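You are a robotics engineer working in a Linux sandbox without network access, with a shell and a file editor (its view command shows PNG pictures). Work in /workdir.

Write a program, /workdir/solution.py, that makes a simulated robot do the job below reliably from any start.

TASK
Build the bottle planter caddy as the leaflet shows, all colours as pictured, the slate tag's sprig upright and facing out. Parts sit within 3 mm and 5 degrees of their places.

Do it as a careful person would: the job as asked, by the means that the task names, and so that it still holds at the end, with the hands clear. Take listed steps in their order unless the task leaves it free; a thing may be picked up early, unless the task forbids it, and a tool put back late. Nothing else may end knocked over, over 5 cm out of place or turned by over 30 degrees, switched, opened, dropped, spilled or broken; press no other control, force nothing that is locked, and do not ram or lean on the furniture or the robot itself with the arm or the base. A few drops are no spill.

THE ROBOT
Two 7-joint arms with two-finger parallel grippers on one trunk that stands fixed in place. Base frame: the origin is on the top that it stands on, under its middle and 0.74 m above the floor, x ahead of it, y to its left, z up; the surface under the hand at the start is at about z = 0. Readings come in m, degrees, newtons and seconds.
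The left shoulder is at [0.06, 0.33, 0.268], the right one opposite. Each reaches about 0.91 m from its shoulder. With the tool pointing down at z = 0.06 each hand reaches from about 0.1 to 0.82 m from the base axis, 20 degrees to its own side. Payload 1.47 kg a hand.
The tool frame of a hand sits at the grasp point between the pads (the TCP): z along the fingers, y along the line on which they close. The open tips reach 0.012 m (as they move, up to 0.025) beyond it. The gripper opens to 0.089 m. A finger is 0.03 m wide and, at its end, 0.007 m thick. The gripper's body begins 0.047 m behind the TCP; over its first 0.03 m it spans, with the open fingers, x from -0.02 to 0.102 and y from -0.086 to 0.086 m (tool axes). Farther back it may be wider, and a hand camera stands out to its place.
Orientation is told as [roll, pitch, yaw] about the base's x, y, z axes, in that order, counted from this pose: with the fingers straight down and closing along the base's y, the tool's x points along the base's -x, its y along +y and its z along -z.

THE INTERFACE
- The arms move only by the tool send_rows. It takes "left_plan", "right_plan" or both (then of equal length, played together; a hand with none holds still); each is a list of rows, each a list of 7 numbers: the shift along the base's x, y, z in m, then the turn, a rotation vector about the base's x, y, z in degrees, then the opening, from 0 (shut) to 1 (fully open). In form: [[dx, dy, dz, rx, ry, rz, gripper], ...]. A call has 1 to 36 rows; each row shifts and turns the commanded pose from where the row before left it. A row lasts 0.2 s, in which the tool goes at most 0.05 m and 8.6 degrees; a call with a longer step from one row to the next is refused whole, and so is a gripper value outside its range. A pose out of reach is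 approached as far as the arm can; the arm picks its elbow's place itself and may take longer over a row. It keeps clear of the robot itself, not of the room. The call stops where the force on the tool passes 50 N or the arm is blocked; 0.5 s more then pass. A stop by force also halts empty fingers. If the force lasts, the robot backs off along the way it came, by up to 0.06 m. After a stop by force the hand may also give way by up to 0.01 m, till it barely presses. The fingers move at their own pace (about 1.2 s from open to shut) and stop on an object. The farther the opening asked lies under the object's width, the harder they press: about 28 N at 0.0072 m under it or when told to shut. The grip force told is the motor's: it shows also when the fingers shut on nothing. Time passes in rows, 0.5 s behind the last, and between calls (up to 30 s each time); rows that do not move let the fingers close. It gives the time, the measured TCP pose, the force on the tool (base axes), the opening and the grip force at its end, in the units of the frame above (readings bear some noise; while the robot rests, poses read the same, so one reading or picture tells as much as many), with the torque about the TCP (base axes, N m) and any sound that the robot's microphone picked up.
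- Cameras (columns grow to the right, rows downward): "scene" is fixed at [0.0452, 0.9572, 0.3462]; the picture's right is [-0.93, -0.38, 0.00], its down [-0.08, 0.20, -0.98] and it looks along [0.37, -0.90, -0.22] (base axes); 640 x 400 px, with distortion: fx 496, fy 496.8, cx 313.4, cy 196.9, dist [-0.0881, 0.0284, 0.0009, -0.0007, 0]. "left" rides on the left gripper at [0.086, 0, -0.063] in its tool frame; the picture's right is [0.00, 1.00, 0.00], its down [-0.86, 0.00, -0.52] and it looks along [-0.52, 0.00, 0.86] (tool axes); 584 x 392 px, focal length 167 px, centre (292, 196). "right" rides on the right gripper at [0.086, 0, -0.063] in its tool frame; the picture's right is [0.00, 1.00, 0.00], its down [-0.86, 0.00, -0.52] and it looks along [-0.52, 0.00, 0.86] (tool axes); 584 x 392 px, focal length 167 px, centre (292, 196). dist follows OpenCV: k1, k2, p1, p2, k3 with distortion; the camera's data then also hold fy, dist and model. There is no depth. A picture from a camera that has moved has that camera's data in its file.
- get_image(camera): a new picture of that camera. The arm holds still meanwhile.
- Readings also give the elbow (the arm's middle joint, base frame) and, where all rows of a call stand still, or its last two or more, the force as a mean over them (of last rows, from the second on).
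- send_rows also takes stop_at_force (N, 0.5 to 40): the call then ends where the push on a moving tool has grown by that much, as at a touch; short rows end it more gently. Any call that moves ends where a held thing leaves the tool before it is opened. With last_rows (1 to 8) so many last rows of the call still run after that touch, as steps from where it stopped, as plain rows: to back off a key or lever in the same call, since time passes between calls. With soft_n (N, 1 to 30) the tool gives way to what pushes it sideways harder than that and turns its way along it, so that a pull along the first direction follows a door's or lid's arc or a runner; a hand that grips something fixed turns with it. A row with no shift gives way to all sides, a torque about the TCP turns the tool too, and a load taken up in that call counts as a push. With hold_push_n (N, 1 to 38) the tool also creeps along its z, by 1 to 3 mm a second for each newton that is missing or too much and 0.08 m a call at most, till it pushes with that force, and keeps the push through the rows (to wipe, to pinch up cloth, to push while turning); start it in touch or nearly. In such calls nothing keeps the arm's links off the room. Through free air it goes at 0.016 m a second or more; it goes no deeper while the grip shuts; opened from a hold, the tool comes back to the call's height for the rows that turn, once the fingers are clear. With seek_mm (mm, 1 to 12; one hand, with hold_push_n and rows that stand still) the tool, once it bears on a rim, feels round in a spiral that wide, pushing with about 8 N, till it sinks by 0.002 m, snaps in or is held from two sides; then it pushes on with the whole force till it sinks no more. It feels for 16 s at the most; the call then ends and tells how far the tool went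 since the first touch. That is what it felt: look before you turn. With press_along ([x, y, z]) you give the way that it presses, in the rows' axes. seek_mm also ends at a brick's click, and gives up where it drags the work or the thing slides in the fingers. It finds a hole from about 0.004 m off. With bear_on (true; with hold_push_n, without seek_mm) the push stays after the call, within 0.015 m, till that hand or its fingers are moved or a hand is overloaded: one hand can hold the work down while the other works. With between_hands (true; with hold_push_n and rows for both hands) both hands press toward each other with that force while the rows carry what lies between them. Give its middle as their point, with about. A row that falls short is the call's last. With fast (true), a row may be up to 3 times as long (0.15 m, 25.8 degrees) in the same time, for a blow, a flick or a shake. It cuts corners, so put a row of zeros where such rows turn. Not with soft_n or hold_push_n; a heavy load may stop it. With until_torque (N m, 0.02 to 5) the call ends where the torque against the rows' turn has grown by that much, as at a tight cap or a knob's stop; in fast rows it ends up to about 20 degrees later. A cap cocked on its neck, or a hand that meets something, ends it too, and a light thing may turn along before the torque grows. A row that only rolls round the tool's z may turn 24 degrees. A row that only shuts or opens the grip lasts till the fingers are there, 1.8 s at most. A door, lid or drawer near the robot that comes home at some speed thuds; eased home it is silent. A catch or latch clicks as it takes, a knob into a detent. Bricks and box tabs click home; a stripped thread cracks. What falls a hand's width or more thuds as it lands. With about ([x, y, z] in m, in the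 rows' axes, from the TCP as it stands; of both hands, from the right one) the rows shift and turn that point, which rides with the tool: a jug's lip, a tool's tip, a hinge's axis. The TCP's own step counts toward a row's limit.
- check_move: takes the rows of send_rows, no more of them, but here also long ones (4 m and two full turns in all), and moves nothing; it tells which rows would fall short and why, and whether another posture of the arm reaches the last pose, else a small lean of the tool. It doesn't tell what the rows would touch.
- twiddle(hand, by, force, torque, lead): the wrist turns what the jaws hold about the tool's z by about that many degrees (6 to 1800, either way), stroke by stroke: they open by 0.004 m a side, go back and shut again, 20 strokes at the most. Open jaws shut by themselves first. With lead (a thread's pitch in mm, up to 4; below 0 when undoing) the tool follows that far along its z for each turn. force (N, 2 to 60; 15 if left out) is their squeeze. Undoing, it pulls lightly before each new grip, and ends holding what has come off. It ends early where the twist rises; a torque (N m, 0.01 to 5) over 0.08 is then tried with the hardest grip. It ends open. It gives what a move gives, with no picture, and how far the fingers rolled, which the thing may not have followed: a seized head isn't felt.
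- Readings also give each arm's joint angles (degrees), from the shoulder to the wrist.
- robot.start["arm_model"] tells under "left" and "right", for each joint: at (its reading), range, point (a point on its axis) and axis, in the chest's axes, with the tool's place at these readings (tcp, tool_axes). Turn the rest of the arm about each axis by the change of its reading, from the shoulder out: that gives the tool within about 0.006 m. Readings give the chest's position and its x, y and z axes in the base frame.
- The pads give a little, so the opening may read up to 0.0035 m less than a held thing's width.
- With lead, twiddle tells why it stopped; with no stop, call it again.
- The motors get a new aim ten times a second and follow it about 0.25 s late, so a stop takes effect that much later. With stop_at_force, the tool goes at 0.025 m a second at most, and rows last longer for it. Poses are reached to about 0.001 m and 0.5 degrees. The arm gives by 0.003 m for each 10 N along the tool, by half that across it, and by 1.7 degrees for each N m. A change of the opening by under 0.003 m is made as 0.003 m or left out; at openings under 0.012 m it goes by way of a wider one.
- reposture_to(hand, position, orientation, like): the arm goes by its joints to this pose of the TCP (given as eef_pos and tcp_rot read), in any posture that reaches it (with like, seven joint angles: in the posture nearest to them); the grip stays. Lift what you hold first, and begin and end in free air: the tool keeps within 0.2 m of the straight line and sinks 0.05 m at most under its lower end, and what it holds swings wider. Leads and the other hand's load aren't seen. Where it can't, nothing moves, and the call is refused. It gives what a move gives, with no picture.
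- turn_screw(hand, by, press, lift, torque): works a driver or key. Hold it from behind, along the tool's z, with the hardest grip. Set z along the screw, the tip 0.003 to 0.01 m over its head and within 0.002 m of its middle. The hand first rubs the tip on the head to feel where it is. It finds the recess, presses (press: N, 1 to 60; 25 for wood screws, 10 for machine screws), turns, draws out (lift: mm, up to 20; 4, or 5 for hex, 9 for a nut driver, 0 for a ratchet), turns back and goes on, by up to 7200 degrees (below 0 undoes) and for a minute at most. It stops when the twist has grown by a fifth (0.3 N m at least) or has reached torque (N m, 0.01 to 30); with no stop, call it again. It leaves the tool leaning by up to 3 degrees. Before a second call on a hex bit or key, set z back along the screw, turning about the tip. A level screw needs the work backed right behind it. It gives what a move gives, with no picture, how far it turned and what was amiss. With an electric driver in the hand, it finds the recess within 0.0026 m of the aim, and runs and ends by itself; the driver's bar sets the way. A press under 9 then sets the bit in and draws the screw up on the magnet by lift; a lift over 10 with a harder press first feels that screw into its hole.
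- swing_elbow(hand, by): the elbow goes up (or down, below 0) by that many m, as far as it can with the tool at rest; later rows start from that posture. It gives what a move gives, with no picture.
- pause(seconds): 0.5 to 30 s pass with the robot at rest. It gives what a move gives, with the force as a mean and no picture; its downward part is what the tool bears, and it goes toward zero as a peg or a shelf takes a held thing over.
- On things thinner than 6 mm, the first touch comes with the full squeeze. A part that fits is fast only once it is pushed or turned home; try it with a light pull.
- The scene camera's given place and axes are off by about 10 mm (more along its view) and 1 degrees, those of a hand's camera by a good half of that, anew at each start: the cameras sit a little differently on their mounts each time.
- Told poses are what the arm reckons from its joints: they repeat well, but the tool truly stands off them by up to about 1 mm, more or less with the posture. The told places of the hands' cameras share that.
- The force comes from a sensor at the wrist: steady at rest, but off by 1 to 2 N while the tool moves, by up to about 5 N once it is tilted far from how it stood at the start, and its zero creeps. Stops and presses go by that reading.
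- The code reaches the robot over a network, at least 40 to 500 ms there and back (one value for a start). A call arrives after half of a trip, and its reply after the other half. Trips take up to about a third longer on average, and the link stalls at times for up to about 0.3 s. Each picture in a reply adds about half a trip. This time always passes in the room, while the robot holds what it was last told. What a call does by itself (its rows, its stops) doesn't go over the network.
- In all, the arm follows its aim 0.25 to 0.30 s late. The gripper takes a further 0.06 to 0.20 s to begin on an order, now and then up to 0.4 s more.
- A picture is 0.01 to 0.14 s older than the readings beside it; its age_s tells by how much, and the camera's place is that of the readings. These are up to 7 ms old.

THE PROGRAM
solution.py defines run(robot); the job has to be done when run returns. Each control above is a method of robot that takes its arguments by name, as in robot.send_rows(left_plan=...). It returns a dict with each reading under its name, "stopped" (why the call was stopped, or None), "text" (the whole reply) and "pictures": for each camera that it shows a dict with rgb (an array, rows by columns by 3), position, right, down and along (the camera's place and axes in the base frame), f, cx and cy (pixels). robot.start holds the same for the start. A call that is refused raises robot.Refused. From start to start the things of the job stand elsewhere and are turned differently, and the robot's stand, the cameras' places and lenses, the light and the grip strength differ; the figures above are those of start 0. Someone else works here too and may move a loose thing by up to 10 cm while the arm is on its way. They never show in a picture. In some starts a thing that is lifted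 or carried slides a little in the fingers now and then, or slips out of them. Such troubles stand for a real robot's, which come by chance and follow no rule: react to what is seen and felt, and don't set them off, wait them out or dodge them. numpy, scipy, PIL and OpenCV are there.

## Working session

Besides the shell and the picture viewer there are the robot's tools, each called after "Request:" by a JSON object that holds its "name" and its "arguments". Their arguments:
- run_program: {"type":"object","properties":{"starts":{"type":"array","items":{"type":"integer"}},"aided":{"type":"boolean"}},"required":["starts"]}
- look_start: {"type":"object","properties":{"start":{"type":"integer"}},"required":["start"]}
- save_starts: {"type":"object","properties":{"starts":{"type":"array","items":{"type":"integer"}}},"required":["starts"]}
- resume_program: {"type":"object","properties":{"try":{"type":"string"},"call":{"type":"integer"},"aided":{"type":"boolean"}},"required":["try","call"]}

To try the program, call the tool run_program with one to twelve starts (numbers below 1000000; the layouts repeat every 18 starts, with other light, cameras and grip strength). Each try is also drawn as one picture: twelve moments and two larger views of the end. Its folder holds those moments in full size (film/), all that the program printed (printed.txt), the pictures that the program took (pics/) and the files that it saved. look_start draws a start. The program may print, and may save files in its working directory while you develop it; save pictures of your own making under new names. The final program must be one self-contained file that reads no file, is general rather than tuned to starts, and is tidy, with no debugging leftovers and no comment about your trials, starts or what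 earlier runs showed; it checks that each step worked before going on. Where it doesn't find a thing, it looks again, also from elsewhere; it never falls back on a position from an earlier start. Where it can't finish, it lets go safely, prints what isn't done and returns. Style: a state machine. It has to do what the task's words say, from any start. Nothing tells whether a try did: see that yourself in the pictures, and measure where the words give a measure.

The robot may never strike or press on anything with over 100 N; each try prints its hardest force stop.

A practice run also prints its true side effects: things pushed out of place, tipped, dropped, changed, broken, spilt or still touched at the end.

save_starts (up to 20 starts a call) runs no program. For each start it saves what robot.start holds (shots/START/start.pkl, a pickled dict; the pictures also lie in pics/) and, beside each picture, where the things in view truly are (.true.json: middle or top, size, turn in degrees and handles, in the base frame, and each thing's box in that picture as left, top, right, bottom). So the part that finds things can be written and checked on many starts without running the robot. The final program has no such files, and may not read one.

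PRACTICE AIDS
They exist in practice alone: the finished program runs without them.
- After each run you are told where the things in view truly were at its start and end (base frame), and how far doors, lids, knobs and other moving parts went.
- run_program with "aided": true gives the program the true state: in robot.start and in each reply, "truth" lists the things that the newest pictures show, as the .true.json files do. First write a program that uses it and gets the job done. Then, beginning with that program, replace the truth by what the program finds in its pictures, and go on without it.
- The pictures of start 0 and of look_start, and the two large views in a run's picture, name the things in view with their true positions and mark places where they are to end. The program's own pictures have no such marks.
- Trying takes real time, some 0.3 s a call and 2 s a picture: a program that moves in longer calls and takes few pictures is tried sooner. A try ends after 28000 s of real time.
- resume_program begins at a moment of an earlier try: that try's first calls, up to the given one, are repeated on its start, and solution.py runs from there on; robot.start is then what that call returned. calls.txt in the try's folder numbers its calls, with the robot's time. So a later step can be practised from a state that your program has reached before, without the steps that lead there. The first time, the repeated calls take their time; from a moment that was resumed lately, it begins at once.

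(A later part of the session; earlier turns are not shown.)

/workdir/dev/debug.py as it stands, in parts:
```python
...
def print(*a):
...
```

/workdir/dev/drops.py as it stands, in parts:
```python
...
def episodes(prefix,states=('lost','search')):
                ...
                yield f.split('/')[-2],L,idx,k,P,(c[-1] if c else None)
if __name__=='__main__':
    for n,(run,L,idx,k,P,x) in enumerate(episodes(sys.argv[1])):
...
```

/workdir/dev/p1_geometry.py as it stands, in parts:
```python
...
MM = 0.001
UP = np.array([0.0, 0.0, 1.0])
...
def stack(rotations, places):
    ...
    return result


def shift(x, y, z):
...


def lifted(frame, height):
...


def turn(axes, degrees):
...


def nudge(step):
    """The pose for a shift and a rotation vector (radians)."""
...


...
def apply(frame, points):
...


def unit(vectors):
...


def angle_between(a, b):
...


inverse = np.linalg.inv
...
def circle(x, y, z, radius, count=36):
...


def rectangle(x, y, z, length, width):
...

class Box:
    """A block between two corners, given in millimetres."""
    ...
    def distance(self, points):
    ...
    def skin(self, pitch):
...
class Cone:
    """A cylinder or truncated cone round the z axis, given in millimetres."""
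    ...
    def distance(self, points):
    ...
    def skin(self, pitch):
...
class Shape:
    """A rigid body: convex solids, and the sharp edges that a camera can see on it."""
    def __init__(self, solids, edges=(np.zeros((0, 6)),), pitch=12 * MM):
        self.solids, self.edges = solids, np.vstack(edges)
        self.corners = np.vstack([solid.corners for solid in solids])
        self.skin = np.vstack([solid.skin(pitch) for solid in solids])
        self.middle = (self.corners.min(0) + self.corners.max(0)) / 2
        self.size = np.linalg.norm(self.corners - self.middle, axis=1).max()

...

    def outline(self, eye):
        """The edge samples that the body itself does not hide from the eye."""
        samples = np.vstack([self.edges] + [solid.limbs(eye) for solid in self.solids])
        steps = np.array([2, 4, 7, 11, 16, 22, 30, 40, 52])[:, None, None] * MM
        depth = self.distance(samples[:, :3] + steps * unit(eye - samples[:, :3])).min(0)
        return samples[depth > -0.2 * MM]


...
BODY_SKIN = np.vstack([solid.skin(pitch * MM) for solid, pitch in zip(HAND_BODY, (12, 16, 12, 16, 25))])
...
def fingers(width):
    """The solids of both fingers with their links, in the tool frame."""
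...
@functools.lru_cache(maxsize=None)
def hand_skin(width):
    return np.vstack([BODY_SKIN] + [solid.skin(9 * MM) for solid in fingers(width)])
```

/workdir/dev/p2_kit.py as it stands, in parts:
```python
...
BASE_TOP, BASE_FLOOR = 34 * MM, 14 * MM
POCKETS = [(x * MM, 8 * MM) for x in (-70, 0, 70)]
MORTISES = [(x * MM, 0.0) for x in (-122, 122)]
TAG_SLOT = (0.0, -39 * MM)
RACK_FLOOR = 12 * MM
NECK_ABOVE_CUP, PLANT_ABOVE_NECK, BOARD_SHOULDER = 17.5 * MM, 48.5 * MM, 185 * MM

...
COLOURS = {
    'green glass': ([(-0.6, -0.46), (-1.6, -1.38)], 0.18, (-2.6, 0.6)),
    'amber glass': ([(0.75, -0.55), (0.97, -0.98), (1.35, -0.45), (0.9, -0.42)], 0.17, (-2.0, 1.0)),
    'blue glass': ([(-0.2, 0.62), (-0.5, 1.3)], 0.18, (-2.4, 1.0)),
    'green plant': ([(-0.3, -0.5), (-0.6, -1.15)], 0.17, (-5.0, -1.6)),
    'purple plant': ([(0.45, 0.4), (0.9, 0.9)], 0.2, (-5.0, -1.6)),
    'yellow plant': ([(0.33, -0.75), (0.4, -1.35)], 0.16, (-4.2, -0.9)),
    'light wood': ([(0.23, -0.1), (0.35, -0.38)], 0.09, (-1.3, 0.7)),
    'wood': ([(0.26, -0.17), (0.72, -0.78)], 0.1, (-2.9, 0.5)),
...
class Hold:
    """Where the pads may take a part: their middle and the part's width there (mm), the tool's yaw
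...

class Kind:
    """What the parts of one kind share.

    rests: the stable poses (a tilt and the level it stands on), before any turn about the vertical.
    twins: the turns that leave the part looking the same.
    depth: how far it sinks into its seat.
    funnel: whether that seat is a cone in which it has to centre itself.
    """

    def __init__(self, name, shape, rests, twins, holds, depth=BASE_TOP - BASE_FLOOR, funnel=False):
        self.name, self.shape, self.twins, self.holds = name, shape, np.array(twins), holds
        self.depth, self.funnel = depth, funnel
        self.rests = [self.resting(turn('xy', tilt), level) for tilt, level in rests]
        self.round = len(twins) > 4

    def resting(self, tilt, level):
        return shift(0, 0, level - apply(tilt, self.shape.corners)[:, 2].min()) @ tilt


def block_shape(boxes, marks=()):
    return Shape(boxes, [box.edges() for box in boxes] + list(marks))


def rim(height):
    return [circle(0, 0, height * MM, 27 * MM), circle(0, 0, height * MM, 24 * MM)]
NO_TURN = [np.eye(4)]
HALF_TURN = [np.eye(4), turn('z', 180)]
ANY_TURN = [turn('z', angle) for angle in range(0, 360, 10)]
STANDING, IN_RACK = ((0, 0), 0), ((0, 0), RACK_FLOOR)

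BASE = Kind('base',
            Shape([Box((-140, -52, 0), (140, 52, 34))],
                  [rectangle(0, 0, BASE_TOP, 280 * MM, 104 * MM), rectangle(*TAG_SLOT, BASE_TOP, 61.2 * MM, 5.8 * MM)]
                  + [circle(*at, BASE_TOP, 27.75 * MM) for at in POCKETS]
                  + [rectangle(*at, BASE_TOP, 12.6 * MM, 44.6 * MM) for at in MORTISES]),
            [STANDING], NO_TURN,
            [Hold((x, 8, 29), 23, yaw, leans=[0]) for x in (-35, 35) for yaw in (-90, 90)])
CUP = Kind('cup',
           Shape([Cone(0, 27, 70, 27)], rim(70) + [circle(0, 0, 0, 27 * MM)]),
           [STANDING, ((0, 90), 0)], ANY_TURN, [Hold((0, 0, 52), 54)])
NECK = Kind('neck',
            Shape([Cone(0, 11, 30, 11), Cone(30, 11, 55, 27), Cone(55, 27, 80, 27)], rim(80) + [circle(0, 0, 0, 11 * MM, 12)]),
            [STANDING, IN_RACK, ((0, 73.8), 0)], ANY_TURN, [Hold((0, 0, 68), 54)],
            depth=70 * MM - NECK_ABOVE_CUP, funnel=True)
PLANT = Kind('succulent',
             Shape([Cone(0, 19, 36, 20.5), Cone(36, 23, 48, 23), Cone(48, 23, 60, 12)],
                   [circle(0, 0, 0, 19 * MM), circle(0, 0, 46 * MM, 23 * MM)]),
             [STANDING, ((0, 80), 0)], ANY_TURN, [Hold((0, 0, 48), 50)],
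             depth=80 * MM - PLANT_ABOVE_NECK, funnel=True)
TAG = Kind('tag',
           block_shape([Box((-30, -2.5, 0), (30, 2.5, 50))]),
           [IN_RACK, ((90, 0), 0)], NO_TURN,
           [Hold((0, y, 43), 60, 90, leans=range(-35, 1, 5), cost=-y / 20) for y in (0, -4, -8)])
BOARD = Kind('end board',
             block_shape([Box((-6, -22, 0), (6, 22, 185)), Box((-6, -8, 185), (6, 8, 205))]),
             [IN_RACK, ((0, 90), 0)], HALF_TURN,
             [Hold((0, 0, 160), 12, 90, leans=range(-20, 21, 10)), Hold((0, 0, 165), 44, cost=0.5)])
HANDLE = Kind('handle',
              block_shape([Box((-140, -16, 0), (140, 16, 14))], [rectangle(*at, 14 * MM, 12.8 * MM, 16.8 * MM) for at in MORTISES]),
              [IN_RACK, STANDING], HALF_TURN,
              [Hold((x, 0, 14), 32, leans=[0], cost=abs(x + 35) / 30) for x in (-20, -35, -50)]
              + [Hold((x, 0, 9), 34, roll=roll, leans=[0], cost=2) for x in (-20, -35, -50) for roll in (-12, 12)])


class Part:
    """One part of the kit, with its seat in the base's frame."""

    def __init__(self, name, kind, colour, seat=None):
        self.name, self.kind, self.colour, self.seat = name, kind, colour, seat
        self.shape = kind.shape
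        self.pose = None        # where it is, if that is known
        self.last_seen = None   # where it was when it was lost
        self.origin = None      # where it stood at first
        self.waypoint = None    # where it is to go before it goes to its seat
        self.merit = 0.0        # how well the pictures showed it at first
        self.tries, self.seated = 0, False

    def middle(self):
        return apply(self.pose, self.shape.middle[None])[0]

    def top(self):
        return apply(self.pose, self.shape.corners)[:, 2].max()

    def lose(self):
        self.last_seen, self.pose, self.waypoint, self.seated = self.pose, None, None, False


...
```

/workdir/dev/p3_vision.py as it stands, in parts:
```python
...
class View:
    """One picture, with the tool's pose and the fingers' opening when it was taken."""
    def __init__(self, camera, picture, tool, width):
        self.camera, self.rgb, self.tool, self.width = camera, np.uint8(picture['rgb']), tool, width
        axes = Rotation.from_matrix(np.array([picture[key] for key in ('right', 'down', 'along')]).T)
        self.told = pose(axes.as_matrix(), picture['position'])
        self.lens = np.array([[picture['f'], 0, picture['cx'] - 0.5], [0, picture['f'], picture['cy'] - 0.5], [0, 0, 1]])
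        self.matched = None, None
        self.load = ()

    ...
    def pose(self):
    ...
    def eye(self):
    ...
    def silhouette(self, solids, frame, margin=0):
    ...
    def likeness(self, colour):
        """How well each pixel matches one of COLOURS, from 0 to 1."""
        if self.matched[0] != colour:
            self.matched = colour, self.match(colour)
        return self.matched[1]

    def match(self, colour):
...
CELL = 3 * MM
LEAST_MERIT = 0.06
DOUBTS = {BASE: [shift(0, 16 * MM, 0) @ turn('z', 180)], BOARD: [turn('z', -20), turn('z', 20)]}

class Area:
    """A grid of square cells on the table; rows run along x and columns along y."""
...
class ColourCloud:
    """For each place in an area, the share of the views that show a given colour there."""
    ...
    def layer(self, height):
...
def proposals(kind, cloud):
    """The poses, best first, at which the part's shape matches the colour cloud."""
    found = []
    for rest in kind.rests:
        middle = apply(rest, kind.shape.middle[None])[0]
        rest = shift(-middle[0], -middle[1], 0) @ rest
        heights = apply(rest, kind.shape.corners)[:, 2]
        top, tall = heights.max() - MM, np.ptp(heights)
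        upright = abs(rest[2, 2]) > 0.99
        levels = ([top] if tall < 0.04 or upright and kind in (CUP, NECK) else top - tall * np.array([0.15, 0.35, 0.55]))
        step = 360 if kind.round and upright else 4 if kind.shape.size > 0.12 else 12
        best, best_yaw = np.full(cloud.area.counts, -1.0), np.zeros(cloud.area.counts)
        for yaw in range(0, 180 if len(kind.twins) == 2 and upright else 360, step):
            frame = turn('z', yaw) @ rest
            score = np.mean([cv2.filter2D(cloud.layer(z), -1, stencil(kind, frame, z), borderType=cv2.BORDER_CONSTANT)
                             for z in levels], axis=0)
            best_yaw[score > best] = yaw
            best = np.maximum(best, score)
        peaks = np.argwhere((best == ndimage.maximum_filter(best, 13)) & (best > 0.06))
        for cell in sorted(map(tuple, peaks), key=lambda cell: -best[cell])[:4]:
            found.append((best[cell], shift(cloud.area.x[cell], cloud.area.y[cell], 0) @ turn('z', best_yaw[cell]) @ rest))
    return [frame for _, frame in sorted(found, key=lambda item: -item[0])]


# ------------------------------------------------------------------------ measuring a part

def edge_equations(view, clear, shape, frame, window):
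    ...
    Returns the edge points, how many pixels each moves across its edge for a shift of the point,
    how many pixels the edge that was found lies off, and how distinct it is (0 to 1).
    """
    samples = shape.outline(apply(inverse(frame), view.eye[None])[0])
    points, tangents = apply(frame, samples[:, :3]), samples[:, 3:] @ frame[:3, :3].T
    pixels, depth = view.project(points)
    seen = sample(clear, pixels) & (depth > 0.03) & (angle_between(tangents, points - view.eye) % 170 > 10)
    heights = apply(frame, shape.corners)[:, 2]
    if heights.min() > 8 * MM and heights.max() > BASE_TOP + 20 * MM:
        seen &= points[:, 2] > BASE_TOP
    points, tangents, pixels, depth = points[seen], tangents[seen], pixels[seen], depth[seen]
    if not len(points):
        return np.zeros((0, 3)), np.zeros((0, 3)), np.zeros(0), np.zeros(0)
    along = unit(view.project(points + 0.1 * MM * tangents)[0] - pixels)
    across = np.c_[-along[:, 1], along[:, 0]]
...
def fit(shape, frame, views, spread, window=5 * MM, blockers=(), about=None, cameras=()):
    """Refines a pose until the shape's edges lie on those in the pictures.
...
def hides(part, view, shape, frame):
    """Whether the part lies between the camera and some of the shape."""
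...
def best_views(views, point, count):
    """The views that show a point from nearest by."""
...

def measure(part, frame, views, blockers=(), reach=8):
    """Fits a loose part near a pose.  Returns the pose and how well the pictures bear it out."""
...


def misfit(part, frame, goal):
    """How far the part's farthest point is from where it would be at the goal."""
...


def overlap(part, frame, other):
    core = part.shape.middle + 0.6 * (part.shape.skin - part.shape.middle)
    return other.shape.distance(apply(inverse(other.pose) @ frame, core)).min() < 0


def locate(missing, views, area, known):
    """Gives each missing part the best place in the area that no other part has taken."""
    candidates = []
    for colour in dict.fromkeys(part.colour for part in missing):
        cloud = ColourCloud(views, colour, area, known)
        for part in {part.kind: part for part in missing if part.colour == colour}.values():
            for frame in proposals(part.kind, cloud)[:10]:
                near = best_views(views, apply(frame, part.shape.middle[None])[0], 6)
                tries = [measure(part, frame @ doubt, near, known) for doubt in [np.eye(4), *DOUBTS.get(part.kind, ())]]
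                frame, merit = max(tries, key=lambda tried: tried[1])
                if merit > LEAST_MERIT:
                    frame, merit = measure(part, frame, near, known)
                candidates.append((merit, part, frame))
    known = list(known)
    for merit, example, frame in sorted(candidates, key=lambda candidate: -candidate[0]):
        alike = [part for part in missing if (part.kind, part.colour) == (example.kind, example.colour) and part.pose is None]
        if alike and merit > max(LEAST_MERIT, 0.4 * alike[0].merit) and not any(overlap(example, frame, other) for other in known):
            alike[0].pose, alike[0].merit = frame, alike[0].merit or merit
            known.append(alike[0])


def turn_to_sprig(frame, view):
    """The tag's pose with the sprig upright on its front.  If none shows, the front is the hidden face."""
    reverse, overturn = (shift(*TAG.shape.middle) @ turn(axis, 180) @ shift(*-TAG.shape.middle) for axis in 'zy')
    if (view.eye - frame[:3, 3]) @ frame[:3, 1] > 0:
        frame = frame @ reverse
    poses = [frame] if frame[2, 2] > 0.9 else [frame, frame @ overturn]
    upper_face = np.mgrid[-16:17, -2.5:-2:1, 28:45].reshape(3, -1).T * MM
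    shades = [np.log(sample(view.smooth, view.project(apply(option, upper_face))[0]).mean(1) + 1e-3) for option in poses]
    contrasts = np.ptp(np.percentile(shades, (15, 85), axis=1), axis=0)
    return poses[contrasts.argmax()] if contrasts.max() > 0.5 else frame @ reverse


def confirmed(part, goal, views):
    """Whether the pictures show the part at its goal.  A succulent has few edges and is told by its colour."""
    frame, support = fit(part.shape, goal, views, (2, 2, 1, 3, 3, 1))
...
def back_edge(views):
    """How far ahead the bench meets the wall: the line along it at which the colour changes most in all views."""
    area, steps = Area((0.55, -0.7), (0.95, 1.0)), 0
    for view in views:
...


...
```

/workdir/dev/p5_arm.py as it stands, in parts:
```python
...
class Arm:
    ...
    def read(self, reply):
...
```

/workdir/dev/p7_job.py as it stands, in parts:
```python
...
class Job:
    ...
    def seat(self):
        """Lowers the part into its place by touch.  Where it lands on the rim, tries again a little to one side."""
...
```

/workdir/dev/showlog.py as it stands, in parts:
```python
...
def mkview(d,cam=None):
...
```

```bash
cd /workdir/dev; cat > gen.py <<'E'
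from drops import *
import time
COLOURS['pot']=([(0.1,-0.1),(0.23,-0.35)],0.09,(-3.8,-1.6))
def _lik(self,colour):
    c=self.__dict__.setdefault('_c',{})
    if colour not in c: c[colour]=self.match(colour)
    return c[colour]
View.likeness=_lik
def patches(part): return [(part.shape.solids[:1],'pot'),(part.shape.solids[1:],part.colour)] if part.kind is PLANT else [(part.shape.solids,part.colour)]
def colour_match(part, frame, views, blockers=()):
    sums = np.zeros((2, 2))
    for view in views:
        clear = view.clear([other for other in blockers if hides(other, view, part.shape, frame)])
        inside = view.silhouette(part.shape.solids, frame)
        band = view.silhouette(part.shape.solids, frame, 5) & ~view.silhouette(part.shape.solids, frame, 1)
        likeness = view.likeness(part.colour)
        if part.kind is PLANT:
            pot, leaves = (view.silhouette(solids, frame) for solids in (part.shape.solids[:1], part.shape.solids[1:]))
            from_above = apply(inverse(frame), view.eye[None])[0, 2] > POT_HEIGHT
            likeness = np.where(leaves & (~pot | from_above), likeness, np.where(pot, view.likeness('pot'), np.maximum(likeness, view.likeness('pot'))))
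        sums += [(likeness[mask & clear].sum(), np.sum(mask & clear)) for mask in (inside, band)]
    shares = sums[:, 0] / np.maximum(sums[:, 1], 30)
    return shares[0] - 0.7 * shares[1]
POT_HEIGHT=.036
def surface(shape,count):
    rng=np.random.default_rng(0);pts=shape.middle+rng.uniform(-1,1,(200000,3))*(np.ptp(shape.corners,axis=0)/2+2*MM)
    pts=pts[np.abs(shape.distance(pts))<.5*MM];keep=[0];d=np.full(len(pts),np.inf)
    for _ in range(count-1):
        d=np.minimum(d,np.linalg.norm(pts-pts[keep[-1]],axis=1));keep.append(d.argmax())
    pts=pts[keep];n=unit(np.stack([shape.distance(pts+e)-shape.distance(pts-e) for e in np.eye(3)*1.5*MM],1))
    return pts,n
def tumbles(part,views,area,known,N=3000,keep=12):
    colours=[part.colour]+['pot']*(part.kind is PLANT);shape=part.shape
    heights=np.arange(0,0.2+shape.size/2,CELL*4/3)
    volumes=[]
    for colour in colours:
        cloud=ColourCloud(views,colour,area,[o for o in known if o.colour==colour]);volumes.append(np.dstack([cloud.layer(z) for z in heights]))
    volumes=np.pad(np.array(volumes+[np.max(volumes,0)]),((0,0),(1,1),(1,1),(1,1)));volumes[:-1,:,:,0]=-1
    step=np.array([CELL,CELL,heights[1]]);low=np.r_[area.low,0]
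    pts,normals=surface(shape,120 if shape.size>.1 else 70);which=np.int32((pts[:,2]<POT_HEIGHT)*(part.kind is PLANT));pts=pts-shape.middle
    def look(k,R,t,p):
        i=np.clip(np.rint((p@np.swapaxes(R,1,2)+t[:,None]-low)/step).astype(int)+1,0,np.array(volumes.shape[1:])-1)
        return volumes[k,i[...,0],i[...,1],i[...,2]]
    def score(rot,t):
        R=rot.as_matrix();w=1.05-(R[:,2]@normals.T)**2
        return look(which,R,t,pts-1.5*MM*normals).mean(1)-(look(-1,R,t,pts+7*MM*normals)*w).sum(1)/w.sum(1)
    rng=np.random.default_rng(0);V=volumes[-1]
    V=np.maximum(V-ndimage.uniform_filter(V,(31,31,1)),0)**2;p=V.ravel()/V.sum()
    t=low+(np.array(np.unravel_index(rng.choice(len(p),N*8,p=p),V.shape)).T-1)*step;rot=Rotation.random(len(t),rng);s=score(rot,t)
    for size,count in zip(np.geomspace(.016,.002,40),np.geomspace(N,N/6,40).astype(int)):
        k=np.argsort(-s)[:count];t,rot,s=t[k],rot[k],s[k]
        spread=np.maximum(np.roll(np.ptp(shape.corners,axis=0),1),np.roll(np.ptp(shape.corners,axis=0),2))/2
        for _ in range(3):
            t2=t+rng.normal(size=t.shape)*size*(.6,.6,1);r2=rot*Rotation.from_rotvec(rng.normal(size=t.shape)*size/spread*.7);s2=score(r2,t2);b=s2>s
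            t[b],s[b]=t2[b],s2[b];q=rot.as_quat();q[b]=r2.as_quat()[b];rot=Rotation.from_quat(q)
    F=(stack(rot,t)@shift(*-shape.middle))[np.argsort(-s)];s=-np.sort(-s);out=[]
    for f,v in zip(F,s):
        if len(out)<keep and all(misfit(part,f,g)>12*MM for g,_ in out) and not any(overlap(part,f,o) for o in known): out.append((f,v))
    return out
def err(part,f,x):
    m=apply(f,part.shape.middle[None])[0];c=np.array(x['centre']);t=angle_between(UP,f[:3,2])
    if part.kind is HANDLE: return np.linalg.norm(m-c)*1e3,min(abs(t-x['tilt']),abs(180-t-x['tilt']))
    return np.linalg.norm(m-c)*1e3,abs(t-x['tilt'])
def flips(part):
    m=shift(*part.shape.middle);return [np.eye(4)]+[m@turn('x',180)@inverse(m)]*(part.kind in(CUP,BOARD))
def free(part,f,near,known):
    for w in (6*MM,4*MM):
        f,su=fit(part.shape,f,near,(8,8,8,10,10,10),w,blockers=known)
    return f,np.nan_to_num(su),colour_match(part,f,near,known)
if __name__=='__main__':
  E=list(episodes('020'))
  for n in map(int,sys.argv[1:]):
    run,L,idx,k,P,x=E[n];V=[mkview(L['views'][i]) for i in idx];c=np.array(x['centre']);part=P[k];known=[p for p in P if p.pose is not None];t0=time.time()
    r=.15+part.shape.size;C=tumbles(part,V,Area(c[:2]-r,c[:2]+r),known);t1=time.time();R=[]
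    for i,(f,s) in enumerate(C):
        near=best_views(V,apply(f,part.shape.middle[None])[0],6)
        for d in flips(part):
            g,su,cm=free(part,f@d,near,known);R.append((su*cm,i,s,su,cm,*err(part,f@d,x),*err(part,g,x)))
    R.sort(reverse=True);ok=[r for r in R if r[-2]<5 and r[-1]<10]
    fm=lambda r:'m%.2f #%d s%.2f (%.2f %.2f) %.0f/%.0f>%.1f/%.0f'%r
    bad=[r for r in R if r not in ok]
    print(n,part.kind.name[:5],x['tilt'],'OK  ' if ok and R[0] is ok[0] else 'MISS',fm(R[0]) if R else '','|',(fm(bad[0]) if bad else '') if ok and R[0] is ok[0] else fm(ok[0]) if ok else 'none','t%.0f+%.0f'%(t1-t0,time.time()-t1),flush=True)
E
(python3 gen.py 7 17 18 24 25 34 44 54 9 37 47 1 2 39 48 50 38 6 16 23 > ../tmp/g1.txt & python3 gen.py 3 4 5 14 21 22 32 41 42 43 51 52 53 8 19 35 > ../tmp/g2.txt; wait); cat ../tmp/g1.txt ../tmp/g2.txt
```

```text
7 end b 0 MISS m0.43 #10 s0.46 (0.58 0.74) 13/176>16.4/179 | none t8+7
17 end b 90 OK   m0.43 #1 s0.37 (0.67 0.65) 6/0>1.1/0 | m0.36 #0 s0.39 (0.60 0.60) 18/1>18.8/1 t8+6
18 end b 90 OK   m0.66 #7 s0.59 (0.75 0.88) 8/5>3.9/0 | m0.60 #9 s0.57 (0.70 0.86) 9/4>6.2/0 t7+7
24 end b 81 OK   m0.57 #8 s0.49 (0.68 0.83) 11/7>1.5/0 | m0.47 #10 s0.49 (0.60 0.78) 18/13>18.9/18 t8+7
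25 end b 90 MISS m0.73 #0 s0.66 (0.85 0.86) 215/0>212.2/10 | none t8+7
34 end b 108 MISS m0.45 #8 s0.52 (0.55 0.83) 10/10>5.7/1 | m0.35 #7 s0.52 (0.45 0.77) 6/16>3.6/9 t7+7
44 end b 75 OK   m0.65 #8 s0.51 (0.79 0.83) 5/11>1.1/0 | m0.64 #2 s0.52 (0.80 0.81) 13/30>18.5/30 t8+7
54 end b 87 OK   m0.57 #9 s0.48 (0.71 0.79) 14/9>0.8/0 | m0.48 #2 s0.59 (0.63 0.76) 21/8>19.5/6 t9+8
9 cup 90 OK   m0.49 #1 s0.31 (0.88 0.56) 7/4>2.0/3 | m0.36 #0 s0.32 (0.65 0.56) 11/2>6.6/1 t3+4
37 cup 43 MISS m0.15 #3 s0.20 (0.51 0.30) 13/116>17.5/120 | none t3+5
47 cup 90 OK   m0.25 #7 s0.14 (0.75 0.33) 8/7>1.7/1 | m0.18 #2 s0.14 (0.45 0.41) 190/7>187.4/18 t3+5
1 neck 112 OK   m0.18 #2 s0.19 (0.62 0.30) 8/6>0.7/2 | m0.13 #10 s0.17 (0.46 0.28) 19/47>10.3/37 t3+2
2 neck 73 OK   m0.20 #0 s0.13 (0.75 0.27) 2/12>0.9/1 | m0.06 #4 s0.11 (0.28 0.22) 34/93>36.0/96 t3+3
39 neck 74 OK   m0.33 #6 s0.25 (0.76 0.43) 8/11>3.4/2 | m0.15 #2 s0.26 (0.40 0.38) 27/87>32.6/88 t3+3
48 neck 73 OK   m0.40 #2 s0.30 (0.79 0.51) 5/4>1.6/0 | m0.16 #1 s0.31 (0.36 0.45) 29/99>29.7/100 t3+3
50 neck 75 MISS m0.29 #2 s0.39 (0.48 0.61) 134/75>128.3/73 | none t3+2
38 neck 0 MISS m0.21 #1 s0.33 (0.46 0.46) 51/178>53.6/175 | none t3+1
6 tag 16 MISS m0.16 #8 s0.56 (0.27 0.59) 212/35>216.6/32 | none t3+2
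16 tag 0 MISS m0.15 #11 s0.56 (0.26 0.58) 254/92>253.5/90 | none t3+2
23 tag 19 MISS m0.58 #0 s0.50 (0.90 0.65) 4/146>0.8/143 | m0.58 #11 s0.47 (0.90 0.64) 3/1>0.8/1 t3+2
3 succu 141 MISS m0.18 #2 s0.29 (0.42 0.44) 10/50>4.4/49 | none t5+3
4 succu 38 MISS  | none t4+0
5 succu 81 OK   m0.31 #1 s0.31 (0.56 0.56) 4/1>2.9/5 | m0.31 #7 s0.29 (0.57 0.55) 5/20>7.0/15 t4+3
14 succu 81 OK   m0.36 #0 s0.32 (0.69 0.52) 3/7>1.6/1 | m0.26 #4 s0.29 (0.52 0.50) 9/23>6.8/16 t4+3
21 succu 81 OK   m0.43 #2 s0.26 (0.76 0.56) 7/9>1.0/2 | m0.42 #8 s0.23 (0.81 0.52) 7/2>6.5/13 t4+3
22 succu 81 OK   m0.40 #0 s0.37 (0.70 0.58) 6/3>0.9/1 | m0.39 #8 s0.32 (0.65 0.60) 7/6>5.1/13 t4+2
32 succu 0 MISS m0.38 #5 s0.24 (0.56 0.68) 8/9>6.1/5 | none t4+2
41 succu 82 OK   m0.32 #10 s0.26 (0.64 0.50) 8/4>1.7/1 | m0.30 #3 s0.29 (0.55 0.54) 3/11>2.8/12 t5+3
42 succu 81 OK   m0.37 #2 s0.29 (0.63 0.58) 4/2>1.8/2 | m0.24 #1 s0.29 (0.46 0.52) 10/28>9.7/30 t4+3
43 succu 81 OK   m0.26 #10 s0.21 (0.66 0.39) 5/8>3.1/4 | m0.22 #0 s0.27 (0.49 0.45) 5/2>8.7/4 t5+2
51 succu 52 OK   m0.33 #11 s0.19 (0.55 0.61) 8/10>2.1/7 | m0.24 #0 s0.24 (0.39 0.60) 8/26>10.2/16 t4+3
52 succu 141 MISS m0.10 #2 s0.29 (0.24 0.44) 8/58>11.7/60 | none t5+3
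53 succu 81 OK   m0.29 #6 s0.28 (0.62 0.47) 1/6>1.6/0 | m0.14 #3 s0.29 (0.30 0.47) 178/1>176.1/7 t4+3
8 handl 0 OK   m0.41 #1 s0.38 (0.66 0.62) 7/3>0.8/1 | m0.36 #2 s0.38 (0.60 0.60) 11/7>11.4/1 t8+3
19 handl 90 OK   m0.51 #3 s0.47 (0.80 0.64) 15/10>3.3/0 | m0.43 #9 s0.45 (0.71 0.61) 19/0>11.1/0 t9+3
35 handl 156 OK   m0.33 #5 s0.15 (0.85 0.39) 12/3>0.6/0 | m0.26 #9 s0.14 (0.71 0.37) 15/4>12.9/0 t7+3
```

```bash
cd /workdir/dev; python3 - <<'E'
s=open('gen.py').read()
a=s.index("    V=np.maximum(V-ndimage");b=s.index("def err(")
s=s[:a]+'''    V=np.maximum(V-ndimage.uniform_filter(V,(31,31,1)),0)**1.5;p=V.ravel()/V.sum()
    t=low+(np.array(np.unravel_index(rng.choice(len(p),N,p=p),V.shape)).T-1)*step;rot=Rotation.random(len(t),rng);s=score(rot,t)
    spread=np.maximum(np.roll(np.ptp(shape.corners,axis=0),1),np.roll(np.ptp(shape.corners,axis=0),2))/2
    for size in np.geomspace(.012+shape.size/8,.002,100):
        t2=t+rng.normal(size=t.shape)*size*(.6,.6,1);r2=rot*Rotation.from_rotvec(rng.normal(size=t.shape)*size/spread*.7);s2=score(r2,t2);b=s2>s
        t[b],s[b]=t2[b],s2[b];q=rot.as_quat();q[b]=r2.as_quat()[b];rot=Rotation.from_quat(q)
    F=stack(rot,t)@shift(*-shape.middle);out=[];s0=s.copy()
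    ends=apply(F,shape.middle+np.diag(np.ptp(shape.corners,axis=0)/2)*([[0],[0],[1]] if part.kind.round else 1))
    while len(out)<keep and s.max()>0:
        i=s.argmax();s[np.linalg.norm(ends-ends[i],axis=2).max(1)<13*MM]=0
        s[np.linalg.norm(t-t[i],axis=1)<shape.size]*=.9
        if not any(overlap(part,F[i],o) for o in known if o.kind is part.kind): out.append((F[i],s0[i]))
    return out
'''+s[b:]
s=s.replace("N=3000,keep=12","N=2000,keep=24")
s=s.replace("""    volumes=np.pad(""","""    if len(volumes)>1: volumes[0]=np.maximum(volumes[0],.5*volumes[1])
    volumes=np.pad(""")
s=s.replace("""    R.sort(reverse=True);ok""","""    if R:
        rng=np.random.default_rng(1);best=max(G,key=lambda g:g[0]);m=shift(*part.shape.middle)
        for j in range(24):
            ext=np.ptp(part.shape.corners,axis=0);sp=np.maximum(np.roll(ext,1),np.roll(ext,2))/2
            f=best[1]@m@nudge(np.r_[rng.normal(size=3)*(3*MM+ext/25),rng.normal(size=3)*7*MM/sp])@inverse(m)@flips(part)[j%len(flips(part))]
            near=best_views(V,apply(f,part.shape.middle[None])[0],6)
            g,su,cm=free(part,f,near,known);R.append((su*cm,100+j,0,su,cm,*err(part,f,x),*err(part,g,x)))
            if su*cm>best[0]: best=(su*cm,g)
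    R.sort(reverse=True);ok""").replace("R.append((su*cm,i,s,su,cm,*err(part,f@d,x),*err(part,g,x)))","R.append((su*cm,i,s,su,cm,*err(part,f@d,x),*err(part,g,x)));G.append((su*cm,g))").replace("R=[]\n","R=[];G=[]\n")
s=s.replace("""    for w in (6*MM,4*MM):
        f,su=fit(part.shape,f,near,(8,8,8,10,10,10),w,blockers=known)""","""    f,su=fit(part.shape,f,near,(8,8,8,10,10,10),6*MM,blockers=known)""")
s=s.replace("m=shift(*part.shape.middle);return","m=shift(0,0,BOARD_SHOULDER/2 if part.kind is BOARD else part.shape.middle[2]);return")
open('gen.py','w').write(s)
E
(python3 gen.py 7 17 18 24 34 44 54 9 37 47 1 2 39 48 38 6 16 23 > ../tmp/g1.txt & python3 gen.py 3 4 5 14 21 22 32 41 42 43 51 52 53 8 19 35 > ../tmp/g2.txt; wait); cat ../tmp/g1.txt ../tmp/g2.txt | sed -E 's/ s[0-9.]+//g; s/ [0-9]+\/[0-9]+>/ /g'
```

```text
7 end b 0 MISS m0.43 #9 (0.58 0.74) 16.4/180 | m0.11 #103 (0.25 0.45) 4.8/4 t11+9
17 end b 90 OK   m0.49 #3 (0.75 0.65) 4.3/0 | m0.37 #3 (0.62 0.59) 19.4/1 t11+8
18 end b 90 MISS m0.72 #102 (0.79 0.91) 238.2/0 | m0.63 #1 (0.71 0.89) 1.0/1 t10+8
24 end b 81 OK   m0.57 #19 (0.68 0.83) 1.4/0 | m0.47 #101 (0.61 0.78) 18.8/18 t10+10
34 end b 108 OK   m0.71 #122 (0.80 0.88) 1.0/1 | m0.58 #107 (0.70 0.84) 19.4/36 t10+9
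44 end b 75 MISS m0.51 #11 (0.73 0.69) 6.5/30 | m0.16 #117 (0.31 0.51) 2.2/2 t10+9
54 end b 87 OK   m0.63 #3 (0.79 0.79) 1.8/0 | m0.50 #3 (0.66 0.75) 19.1/6 t9+8
9 cup 90 OK   m0.50 #114 (0.90 0.56) 2.0/4 | m0.32 #4 (0.57 0.56) 5.3/3 t3+8
37 cup 43 MISS m0.15 #110 (0.50 0.31) 17.2/123 | none t4+7
47 cup 90 OK   m0.25 #18 (0.76 0.33) 1.7/1 | m0.16 #100 (0.53 0.31) 3.8/11 t3+9
1 neck 112 OK   m0.18 #107 (0.62 0.30) 1.2/1 | m0.16 #100 (0.54 0.29) 6.4/16 t3+6
2 neck 73 OK   m0.20 #107 (0.75 0.27) 0.9/1 | m0.15 #100 (0.54 0.27) 4.6/12 t3+6
39 neck 74 OK   m0.33 #119 (0.77 0.43) 3.1/0 | m0.27 #113 (0.61 0.44) 5.0/7 t3+6
48 neck 73 OK   m0.41 #2 (0.80 0.51) 1.5/1 | m0.22 #100 (0.42 0.51) 9.1/13 t3+6
38 neck 0 OK   m0.44 #103 (0.85 0.52) 1.2/0 | m0.33 #101 (0.63 0.52) 5.7/10 t3+6
6 tag 16 MISS m0.28 #114 (0.49 0.56) 3.7/55 | none t3+4
16 tag 0 OK   m0.44 #109 (0.79 0.56) 2.4/1 | m0.34 #15 (0.58 0.59) 5.8/16 t4+5
23 tag 19 OK   m0.58 #101 (0.90 0.64) 0.8/1 | m0.45 #19 (0.70 0.65) 4.6/95 t4+5
3 succu 141 OK   m0.29 #106 (0.59 0.50) 2.8/7 | m0.28 #0 (0.55 0.51) 2.1/10 t5+7
4 succu 38 MISS m0.28 #108 (0.64 0.44) 7.7/5 | m0.26 #113 (0.63 0.41) 3.8/6 t4+6
5 succu 81 MISS m0.32 #122 (0.58 0.55) 5.9/12 | m0.31 #115 (0.57 0.55) 2.7/5 t5+7
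14 succu 81 OK   m0.36 #115 (0.70 0.52) 1.4/0 | m0.29 #119 (0.54 0.53) 4.6/17 t4+7
21 succu 81 OK   m0.43 #107 (0.77 0.56) 1.1/2 | m0.38 #4 (0.71 0.53) 6.1/2 t5+5
22 succu 81 OK   m0.41 #115 (0.65 0.63) 4.5/6 | m0.37 #103 (0.62 0.60) 2.3/18 t3+8
32 succu 0 MISS m0.52 #114 (0.67 0.77) 17.0/37 | m0.39 #4 (0.57 0.67) 4.1/3 t4+5
41 succu 82 OK   m0.32 #122 (0.65 0.50) 1.7/1 | m0.30 #114 (0.51 0.60) 10.8/11 t4+8
42 succu 81 OK   m0.37 #101 (0.63 0.58) 1.8/2 | m0.30 #119 (0.52 0.59) 4.2/18 t4+6
43 succu 81 MISS m0.26 #114 (0.65 0.40) 5.8/13 | m0.26 #106 (0.65 0.40) 2.6/5 t5+6
51 succu 52 OK   m0.34 #110 (0.57 0.60) 1.8/2 | m0.27 #115 (0.50 0.55) 5.7/2 t4+7
52 succu 141 MISS m0.35 #115 (0.55 0.63) 12.3/25 | none t4+6
53 succu 81 OK   m0.31 #107 (0.64 0.48) 2.5/4 | m0.29 #108 (0.59 0.48) 0.8/10 t4+6
8 handl 0 OK   m0.41 #6 (0.66 0.62) 0.7/1 | m0.36 #4 (0.60 0.60) 11.4/1 t10+6
19 handl 90 OK   m0.51 #0 (0.80 0.64) 3.3/0 | m0.43 #108 (0.69 0.62) 7.9/0 t9+4
35 handl 156 MISS m0.27 #102 (0.65 0.42) 368.4/0 | none t9+3
```

```bash
cd /workdir/dev; cat > edit1.py <<'E'
def sub(f,a,b):
    s=open(f).read(); assert s.count(a)==1,(f,s.count(a),a); open(f,'w').write(s.replace(a,b))
def between(f,a,b,new):
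    s=open(f).read(); i=s.index(a); j=s.index(b,i); open(f,'w').write(s[:i]+new+s[j:])
E
python3 - <<'E'
from edit1 import *
# ---- geometry
sub('p1_geometry.py','''    def outline(self, eye):''','''    def surface(self, count):
        """Evenly spread points on the surface, and the outward normals there."""
        points = np.vstack([solid.skin(4 * MM) for solid in self.solids])
        points = points[self.distance(points) > -MM]
        chosen, distances = [0], np.inf
        while len(chosen) < count:
            distances = np.minimum(distances, np.linalg.norm(points - points[chosen[-1]], axis=1))
            chosen.append(distances.argmax())
        steps = 1.5 * MM * np.eye(3)
        return points[chosen], unit(self.distance(points[chosen, None] + steps) - self.distance(points[chosen, None] - steps))

    def outline(self, eye):''')
sub('p1_geometry.py','''        self.size = np.linalg''','''        self.extent = np.ptp(self.corners, axis=0)
        self.size = np.linalg''')
sub('p1_geometry.py','''def hand_skin(width):
    return np.vstack([BODY_SKIN] + [solid.skin(9 * MM) for solid in fingers(width)])''','''def hand_skin(width):
    return np.vstack([BODY_SKIN] + [solid.skin(9 * MM) for solid in fingers(width)])''')
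# ---- kit
sub('p2_kit.py',"""    'light wood':""","""    'pot': ([(0.1, -0.1), (0.23, -0.35)], 0.09, (-3.8, -1.6)),
    'light wood':""")
sub('p2_kit.py',"NECK_ABOVE_CUP, PLANT_ABOVE_NECK, BOARD_SHOULDER = 17.5 * MM, 48.5 * MM, 185 * MM","NECK_ABOVE_CUP, PLANT_ABOVE_NECK = 17.5 * MM, 48.5 * MM\nPOT_HEIGHT, BOARD_SHOULDER = 36 * MM, 185 * MM")
between('p2_kit.py','class Kind:','def block_shape','''class Kind:
    """What the parts of one kind share.

    rests: the poses in which it usually lies (a tilt and a level), before any turn about the vertical.
    perches: the tilts at which it may be put down on the table, to be taken anew.
    twins: the turns that leave the part looking the same.
    depth: how far it sinks into its seat.
    funnel: whether that seat is a cone in which it has to centre itself.
    """

    def __init__(self, name, shape, rests, perches, twins, holds, depth=BASE_TOP - BASE_FLOOR, funnel=False):
        self.name, self.shape, self.twins, self.holds = name, shape, np.array(twins), holds
        self.depth, self.funnel = depth, funnel
        self.rests = [self.resting(tilt, level) for tilt, level in rests]
        self.perches = [self.resting(tilt, 0) for tilt in perches]
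        self.round = len(twins) > 4

    def resting(self, tilt, level):
        """The pose at which the tilted part stands on a level, with its middle over the origin."""
        frame = turn('xy', tilt) @ shift(*-self.shape.middle)
        return lifted(frame, level - apply(frame, self.shape.corners)[:, 2].min())


''')
between('p2_kit.py','STANDING, IN_RACK =','class Part:','''STANDING, IN_RACK = ((0, 0), 0), ((0, 0), RACK_FLOOR)
STEEP = [*range(60, 181, 15), *range(-165, -59, 15)]

BASE = Kind('base',
            Shape([Box((-140, -52, 0), (140, 52, 34))],
                  [rectangle(0, 0, BASE_TOP, 280 * MM, 104 * MM), rectangle(*TAG_SLOT, BASE_TOP, 61.2 * MM, 5.8 * MM)]
                  + [circle(*at, BASE_TOP, 27.75 * MM) for at in POCKETS]
                  + [rectangle(*at, BASE_TOP, 12.6 * MM, 44.6 * MM) for at in MORTISES]),
            [STANDING], [], NO_TURN,
            [Hold((x, 8, 29), 23, yaw, leans=[0]) for x in (-35, 35) for yaw in (-90, 90)])
CUP = Kind('cup',
           Shape([Cone(0, 27, 70, 27)], rim(70) + [circle(0, 0, 0, 27 * MM)]),
           [STANDING, ((0, 90), 0)], [(0, 0), (0, 90)], ANY_TURN,
           [Hold((0, 0, 52), 54), Hold((0, 0, 30), 54, leans=STEEP, cost=2)])
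NECK = Kind('neck',
            Shape([Cone(0, 11, 30, 11), Cone(30, 11, 55, 27), Cone(55, 27, 80, 27)], rim(80) + [circle(0, 0, 0, 11 * MM, 12)]),
            [STANDING, IN_RACK, ((0, 73.8), 0)], [(0, 0), (0, 73.8)], ANY_TURN,
            [Hold((0, 0, 68), 54), Hold((0, 0, 66), 54, leans=STEEP, cost=2), Hold((0, 0, 12), 22, leans=STEEP, cost=3)],
            depth=70 * MM - NECK_ABOVE_CUP, funnel=True)
PLANT = Kind('succulent',
             Shape([Cone(0, 19, 36, 20.5), Cone(36, 23, 48, 23), Cone(48, 23, 60, 12)],
                   [circle(0, 0, 0, 19 * MM), circle(0, 0, 46 * MM, 23 * MM)]),
             [STANDING, ((0, 80), 0)], [(0, 0), (0, 80)], ANY_TURN,
             [Hold((0, 0, 48), 50), Hold((0, 0, 16), 40, leans=STEEP, cost=2)],
             depth=80 * MM - PLANT_ABOVE_NECK, funnel=True)
TAG = Kind('tag',
           block_shape([Box((-30, -2.5, 0), (30, 2.5, 50))]),
           [IN_RACK, STANDING, ((90, 0), 0)], [(0, 0), (0, 90), (0, -90)], NO_TURN,
           [Hold((0, y, 43), 60, 90, leans=range(-35, 1, 5), cost=-y / 20) for y in (0, -4, -8)]
           + [Hold((0, -16.2 * side, 41), 60, 90 * side, leans=[-45, -40], cost=3) for side in (1, -1)]
           + [Hold((0, 0, 42), 5, yaw, leans=[-20, 0, 20], cost=1) for yaw in (0, 180)]
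           + [Hold((0, 0, 25), 5, yaw, leans=[-135, -45, 45, 135], cost=3) for yaw in (0, 180)])
BOARD = Kind('end board',
             block_shape([Box((-6, -22, 0), (6, 22, 185)), Box((-6, -8, 185), (6, 8, 205))]),
             [IN_RACK, ((0, 90), 0)], [(0, 90)], HALF_TURN,
             [Hold((0, 0, 160), 12, 90), Hold((0, 0, 165), 44, cost=0.5)]
             + [Hold((-14, 0, z), 44, leans=range(-55, -34, 5), cost=cost) for z, cost in ((160, 2), (120, 3))]
             + [Hold((-6.5, 0, z), 44, yaw, leans=[-90 * side], cost=3) for z in (50, 100, 150) for yaw, side in ((0, 1), (180, -1))])
HANDLE = Kind('handle',
              block_shape([Box((-140, -16, 0), (140, 16, 14))], [rectangle(*at, 14 * MM, 12.8 * MM, 16.8 * MM) for at in MORTISES]),
              [IN_RACK, STANDING], [(0, 0), (55, 0), (-55, 0)], HALF_TURN,
              [Hold((x, 0, 14), 32, leans=[0], cost=abs(x + 35) / 30) for x in (-20, -35, -50, -90)]
              + [Hold((x, 0, 9), 34, roll=roll, leans=[0], cost=2) for x in (-20, -35, -50) for roll in (-12, 12)]
              + [Hold((x, -10 * side, 7), 14, roll=90 * side, leans=[0], cost=3) for x in (0, -50) for side in (1, -1)])


''')
sub('p2_kit.py',"""        self.tries, self.seated = 0, False
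""","""        self.askew = False      # whether it has fallen, and may lean on something
        self.tries, self.seated = 0, False
""")
# ---- vision
sub('p3_vision.py',"self.matched = None, None","self.matched = {}")
sub('p3_vision.py','''        if self.matched[0] != colour:
            self.matched = colour, self.match(colour)
        return self.matched[1]''','''        if colour not in self.matched:
            self.matched = dict([*self.matched.items()][-1:] + [(colour, self.match(colour))])
        return self.matched[colour]''')
sub('p3_vision.py','''        middle = apply(rest, kind.shape.middle[None])[0]
        rest = shift(-middle[0], -middle[1], 0) @ rest
''','')
sub('p3_vision.py','''# ------------------------------------------------------------------------ measuring a part
''','''def jolts(shape, random, count, size):
    """Random small motions about a shape's middle, each of which moves its ends by about that size."""
    levers = np.maximum(np.roll(shape.extent, 1), np.roll(shape.extent, 2)) / 2
    shifts, turns = random.normal(size=(2, count, 3)) * size
    return shift(*shape.middle) @ stack(Rotation.from_rotvec(0.7 * turns / levers), 0.7 * shifts) @ shift(*-shape.middle)


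def tumbled_proposals(part, views, area, known):
    """Poses of any tilt and height at which the part's shape matches the colours: random ones, improved by trial."""
    shape, random = part.shape, np.random.default_rng(0)
    heights = np.arange(0, 0.2 + shape.size / 2, 4 * MM)
    clouds = [ColourCloud(views, colour, area, [other for other in known if other.colour == colour])
              for colour in [part.colour] + ['pot'] * (part.kind is PLANT)]
    own, *pot = (np.pad(np.dstack([cloud.layer(z) for z in heights]), 1) for cloud in clouds)
    volumes = np.array([np.maximum(own, pot[0] / 2), pot[0], np.maximum(own, pot[0])] if pot else [own, own])
    volumes[:-1, :, :, 0] = -1
    cell = np.array([area.cell, area.cell, heights[1]])
    corner = np.r_[area.low, 0] - cell
    points, normals = shape.surface(120 if shape.size > 0.1 else 70)
    in_pot = np.int32((points[:, 2] < POT_HEIGHT) & (part.kind is PLANT))

    def read(volume, places):
        x, y, z = np.moveaxis(np.clip(np.rint((places - corner) / cell).astype(int), 0, np.array(own.shape) - 1), -1, 0)
        return volumes[volume, x, y, z]

    def score(frames):
        sideways = 1.05 - (frames[:, 2, :3] @ normals.T) ** 2
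        return (read(in_pot, apply(frames, points - 1.5 * MM * normals)).mean(1)
                - np.average(read(-1, apply(frames, points + 7 * MM * normals)), axis=1, weights=sideways))

    nearness = np.pad(np.exp(-np.hypot(area.x - area.x.mean(), area.y - area.y.mean()) / (np.ptp(area.y) / 5)), 1)
    odds = np.maximum(volumes[-1] - ndimage.uniform_filter(volumes[-1], (31, 31, 1)), 0) ** 1.5 * nearness[..., None] + 1e-12
    seeds = np.array(np.unravel_index(random.choice(odds.size, 2500, p=odds.ravel() / odds.sum()), odds.shape)).T
    frames = stack(Rotation.random(len(seeds), random), corner + seeds * cell) @ shift(*-shape.middle)
    scores = score(frames)
    for size in np.geomspace(12 * MM + shape.size / 8, 2 * MM, 100):
        trials = frames @ jolts(shape, random, len(frames), size)
        results = score(trials)
        frames[results > scores] = trials[results > scores]
        scores = np.maximum(scores, results)
    marks = apply(frames, shape.middle + np.diag(shape.extent / 2 * ((0, 0, 1) if part.kind.round else 1)))
    found = []
    while len(found) < 24 and scores.max() > 0:
        best = scores.argmax()
        apart = np.linalg.norm(marks - marks[best], axis=2)
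        scores *= np.where(apart.max(1) < 13 * MM, 0, np.where(apart.mean(1) < 1.5 * shape.size, 0.9, 1))
        if not any(overlap(part, frames[best], other) for other in known):
            found.append(frames[best])
    return found


# ------------------------------------------------------------------------ measuring a part
''')
sub('p3_vision.py',"    if heights.min() > 8 * MM and heights.max() > BASE_TOP + 20 * MM:","    if frame[2, 2] > 0.9 and heights.min() > 8 * MM and heights.max() > BASE_TOP + 20 * MM:")
sub('p3_vision.py','''        likeness = view.likeness(part.colour)
        sums''','''        likeness = view.likeness(part.colour)
        if part.kind is PLANT:
            pot, leaves = (view.silhouette(solids, frame) for solids in (part.shape.solids[:1], part.shape.solids[1:]))
            pot &= ~leaves | (apply(inverse(frame), view.eye[None])[0, 2] < POT_HEIGHT)
            likeness = np.maximum(likeness * ~pot, view.likeness('pot') * (pot | ~inside))
        sums''')
between('p3_vision.py','def measure(part','def misfit','''def measure(part, frame, views, blockers=(), reach=8, askew=False):
    """Fits a loose part near a pose.  Returns how well the pictures bear it out, and the pose."""
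    spread = (reach,) * 6 if askew else (reach, reach, 5, 12, 5, reach) if part.kind is HANDLE else (reach, reach, 1, 0.5, 0.5, reach)
    frame, support = fit(part.shape, frame, views, spread, blockers=blockers)
    return np.nan_to_num(support) * colour_match(part, frame, views, blockers), frame


''')
between('p3_vision.py','def overlap(part','def turn_to_sprig','''def overlap(part, frame, other):
    """Whether the part would take up the other's room.  What is built already has hollows, in which it may sit."""
    core = part.shape.middle + 0.6 * (part.shape.skin - part.shape.middle)
    inside = other.shape.distance(apply(inverse(other.pose) @ frame, core)) < 0
    return inside.mean() > (0.85 if other.seated and other.kind is not part.kind else 0)


def merit_of(sighting):
    return sighting[0]


def resting_sightings(part, cloud, views, known):
    """Merits and poses for a part that lies in one of its usual ways."""
    sightings = []
    for frame in proposals(part.kind, cloud)[:10]:
        near = best_views(views, apply(frame, part.shape.middle[None])[0], 6)
        best = max((measure(part, frame @ doubt, near, known) for doubt in [np.eye(4), *DOUBTS.get(part.kind, ())]), key=merit_of)
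        sightings.append(measure(part, best[1], near, known) if best[0] > LEAST_MERIT else best)
    return sightings


def tumbled_sightings(part, views, area, known):
    """Merits and poses for a part that may lie in any way."""
    def tried(frame):
        near = best_views(views, apply(frame, part.shape.middle[None])[0], 6)
        return max((measure(part, frame @ end, near, known, askew=True) for end in ends), key=merit_of)

    ends = [np.eye(4), *[OVERTURNS[part.kind]] * (part.kind in (CUP, BOARD))] if part.kind in OVERTURNS else [np.eye(4)]
    sightings = [tried(frame) for frame in tumbled_proposals(part, views, area, known)]
    for jolt in jolts(part.shape, np.random.default_rng(0), 20, 8 * MM) if sightings else ():
        sightings.append(tried(max(sightings, key=merit_of)[1] @ jolt))
    return [(merit, frame @ OVERTURNS[HANDLE] if part.kind is HANDLE and frame[2, 2] < 0 else frame) for merit, frame in sightings]


def locate(missing, views, area, known):
    """Gives each missing part the best place in the area that no other part has taken."""
    candidates = []
    for colour in dict.fromkeys(part.colour for part in missing):
        cloud = ColourCloud(views, colour, area, known)
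        for part in {part.kind: part for part in missing if part.colour == colour}.values():
            candidates += [(*sighting, part) for sighting in resting_sightings(part, cloud, views, known)]
    known = list(known)
    for merit, frame, example in sorted(candidates, key=merit_of, reverse=True):
        alike = [part for part in missing if (part.kind, part.colour) == (example.kind, example.colour) and part.pose is None]
        if alike and merit > LEAST_MERIT and not any(overlap(example, frame, other) for other in known):
            alike[0].pose, alike[0].merit = frame, merit
            known.append(alike[0])


def relocate(part, views, area, known):
    """Gives a lost part its best pose in the area, if any is convincing.  The usual ways of lying are favoured."""
    cloud = ColourCloud(views, part.colour, area, known)
    sightings = [(*sighting, False) for sighting in resting_sightings(part, cloud, views, known)]
    if part.kind is not BASE:
        sightings += [(0.8 * merit, frame, True) for merit, frame in tumbled_sightings(part, views, area, known)]
    sightings = [sighting for sighting in sightings if not any(overlap(part, sighting[1], other) for other in known)]
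    print('  relocate', part.name, round(part.merit, 2), [(round(m, 2), np.int32(apply(f, part.shape.middle[None])[0] * 1000).tolist(), round(angle_between(UP, f[:3, 2])), a) for a in (False, True) for m, f, _ in sorted([s for s in sightings if s[2] == a], key=merit_of)[-1:]])
    merit, part.pose, part.askew = max([(max(LEAST_MERIT, 0.33 * part.merit), None, part.askew), *sightings], key=merit_of)
    part.merit = part.merit or merit


''')
sub('p3_vision.py',"""    ends = [np.eye(4), *[OVERTURNS[part.kind]] * (part.kind in (CUP, BOARD))] if part.kind in OVERTURNS else [np.eye(4)]""","""    ends = [np.eye(4), OVERTURNS[part.kind]] if part.kind in (CUP, BOARD) else [np.eye(4)]""")
sub('p3_vision.py',"""DOUBTS = {BASE: [shift(0, 16 * MM, 0) @ turn('z', 180)], BOARD: [turn('z', -20), turn('z', 20)]}""",
"""OVERTURNS = {kind: shift(0, 0, height * MM) @ turn('y', 180) for kind, height in ((CUP, 70), (TAG, 50), (BOARD, 185), (HANDLE, 14))}
DOUBTS = {BASE: [shift(0, 16 * MM, 0) @ turn('z', 180)], CUP: [OVERTURNS[CUP]],
          BOARD: [turn('z', -20), turn('z', 20), OVERTURNS[BOARD]]}""")
between('p3_vision.py',"    reverse, overturn = (","    upper_face =","""    reverse = turn('z', 180)
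    frame = frame @ OVERTURNS[TAG] if frame[2, 2] < -0.5 else frame
    frame = frame @ reverse if (view.eye - frame[:3, 3]) @ frame[:3, 1] > 0 else frame
    poses = [frame] if frame[2, 2] > 0.9 and frame[2, 3] > 5 * MM else [frame, frame @ OVERTURNS[TAG]]
""")
sub('p3_vision.py',"Area((0.55, -0.7), (0.95, 1.0)), 0","Area((0.61, -0.7), (0.95, 1.0)), 0")
E
grep -n 'def resting_sightings' -A9 p3_vision.py | head -3
```

```text
444:def resting_sightings(part, cloud, views, known):
445-    """Merits and poses for a part that lies in one of its usual ways."""
446-    sightings = []
```

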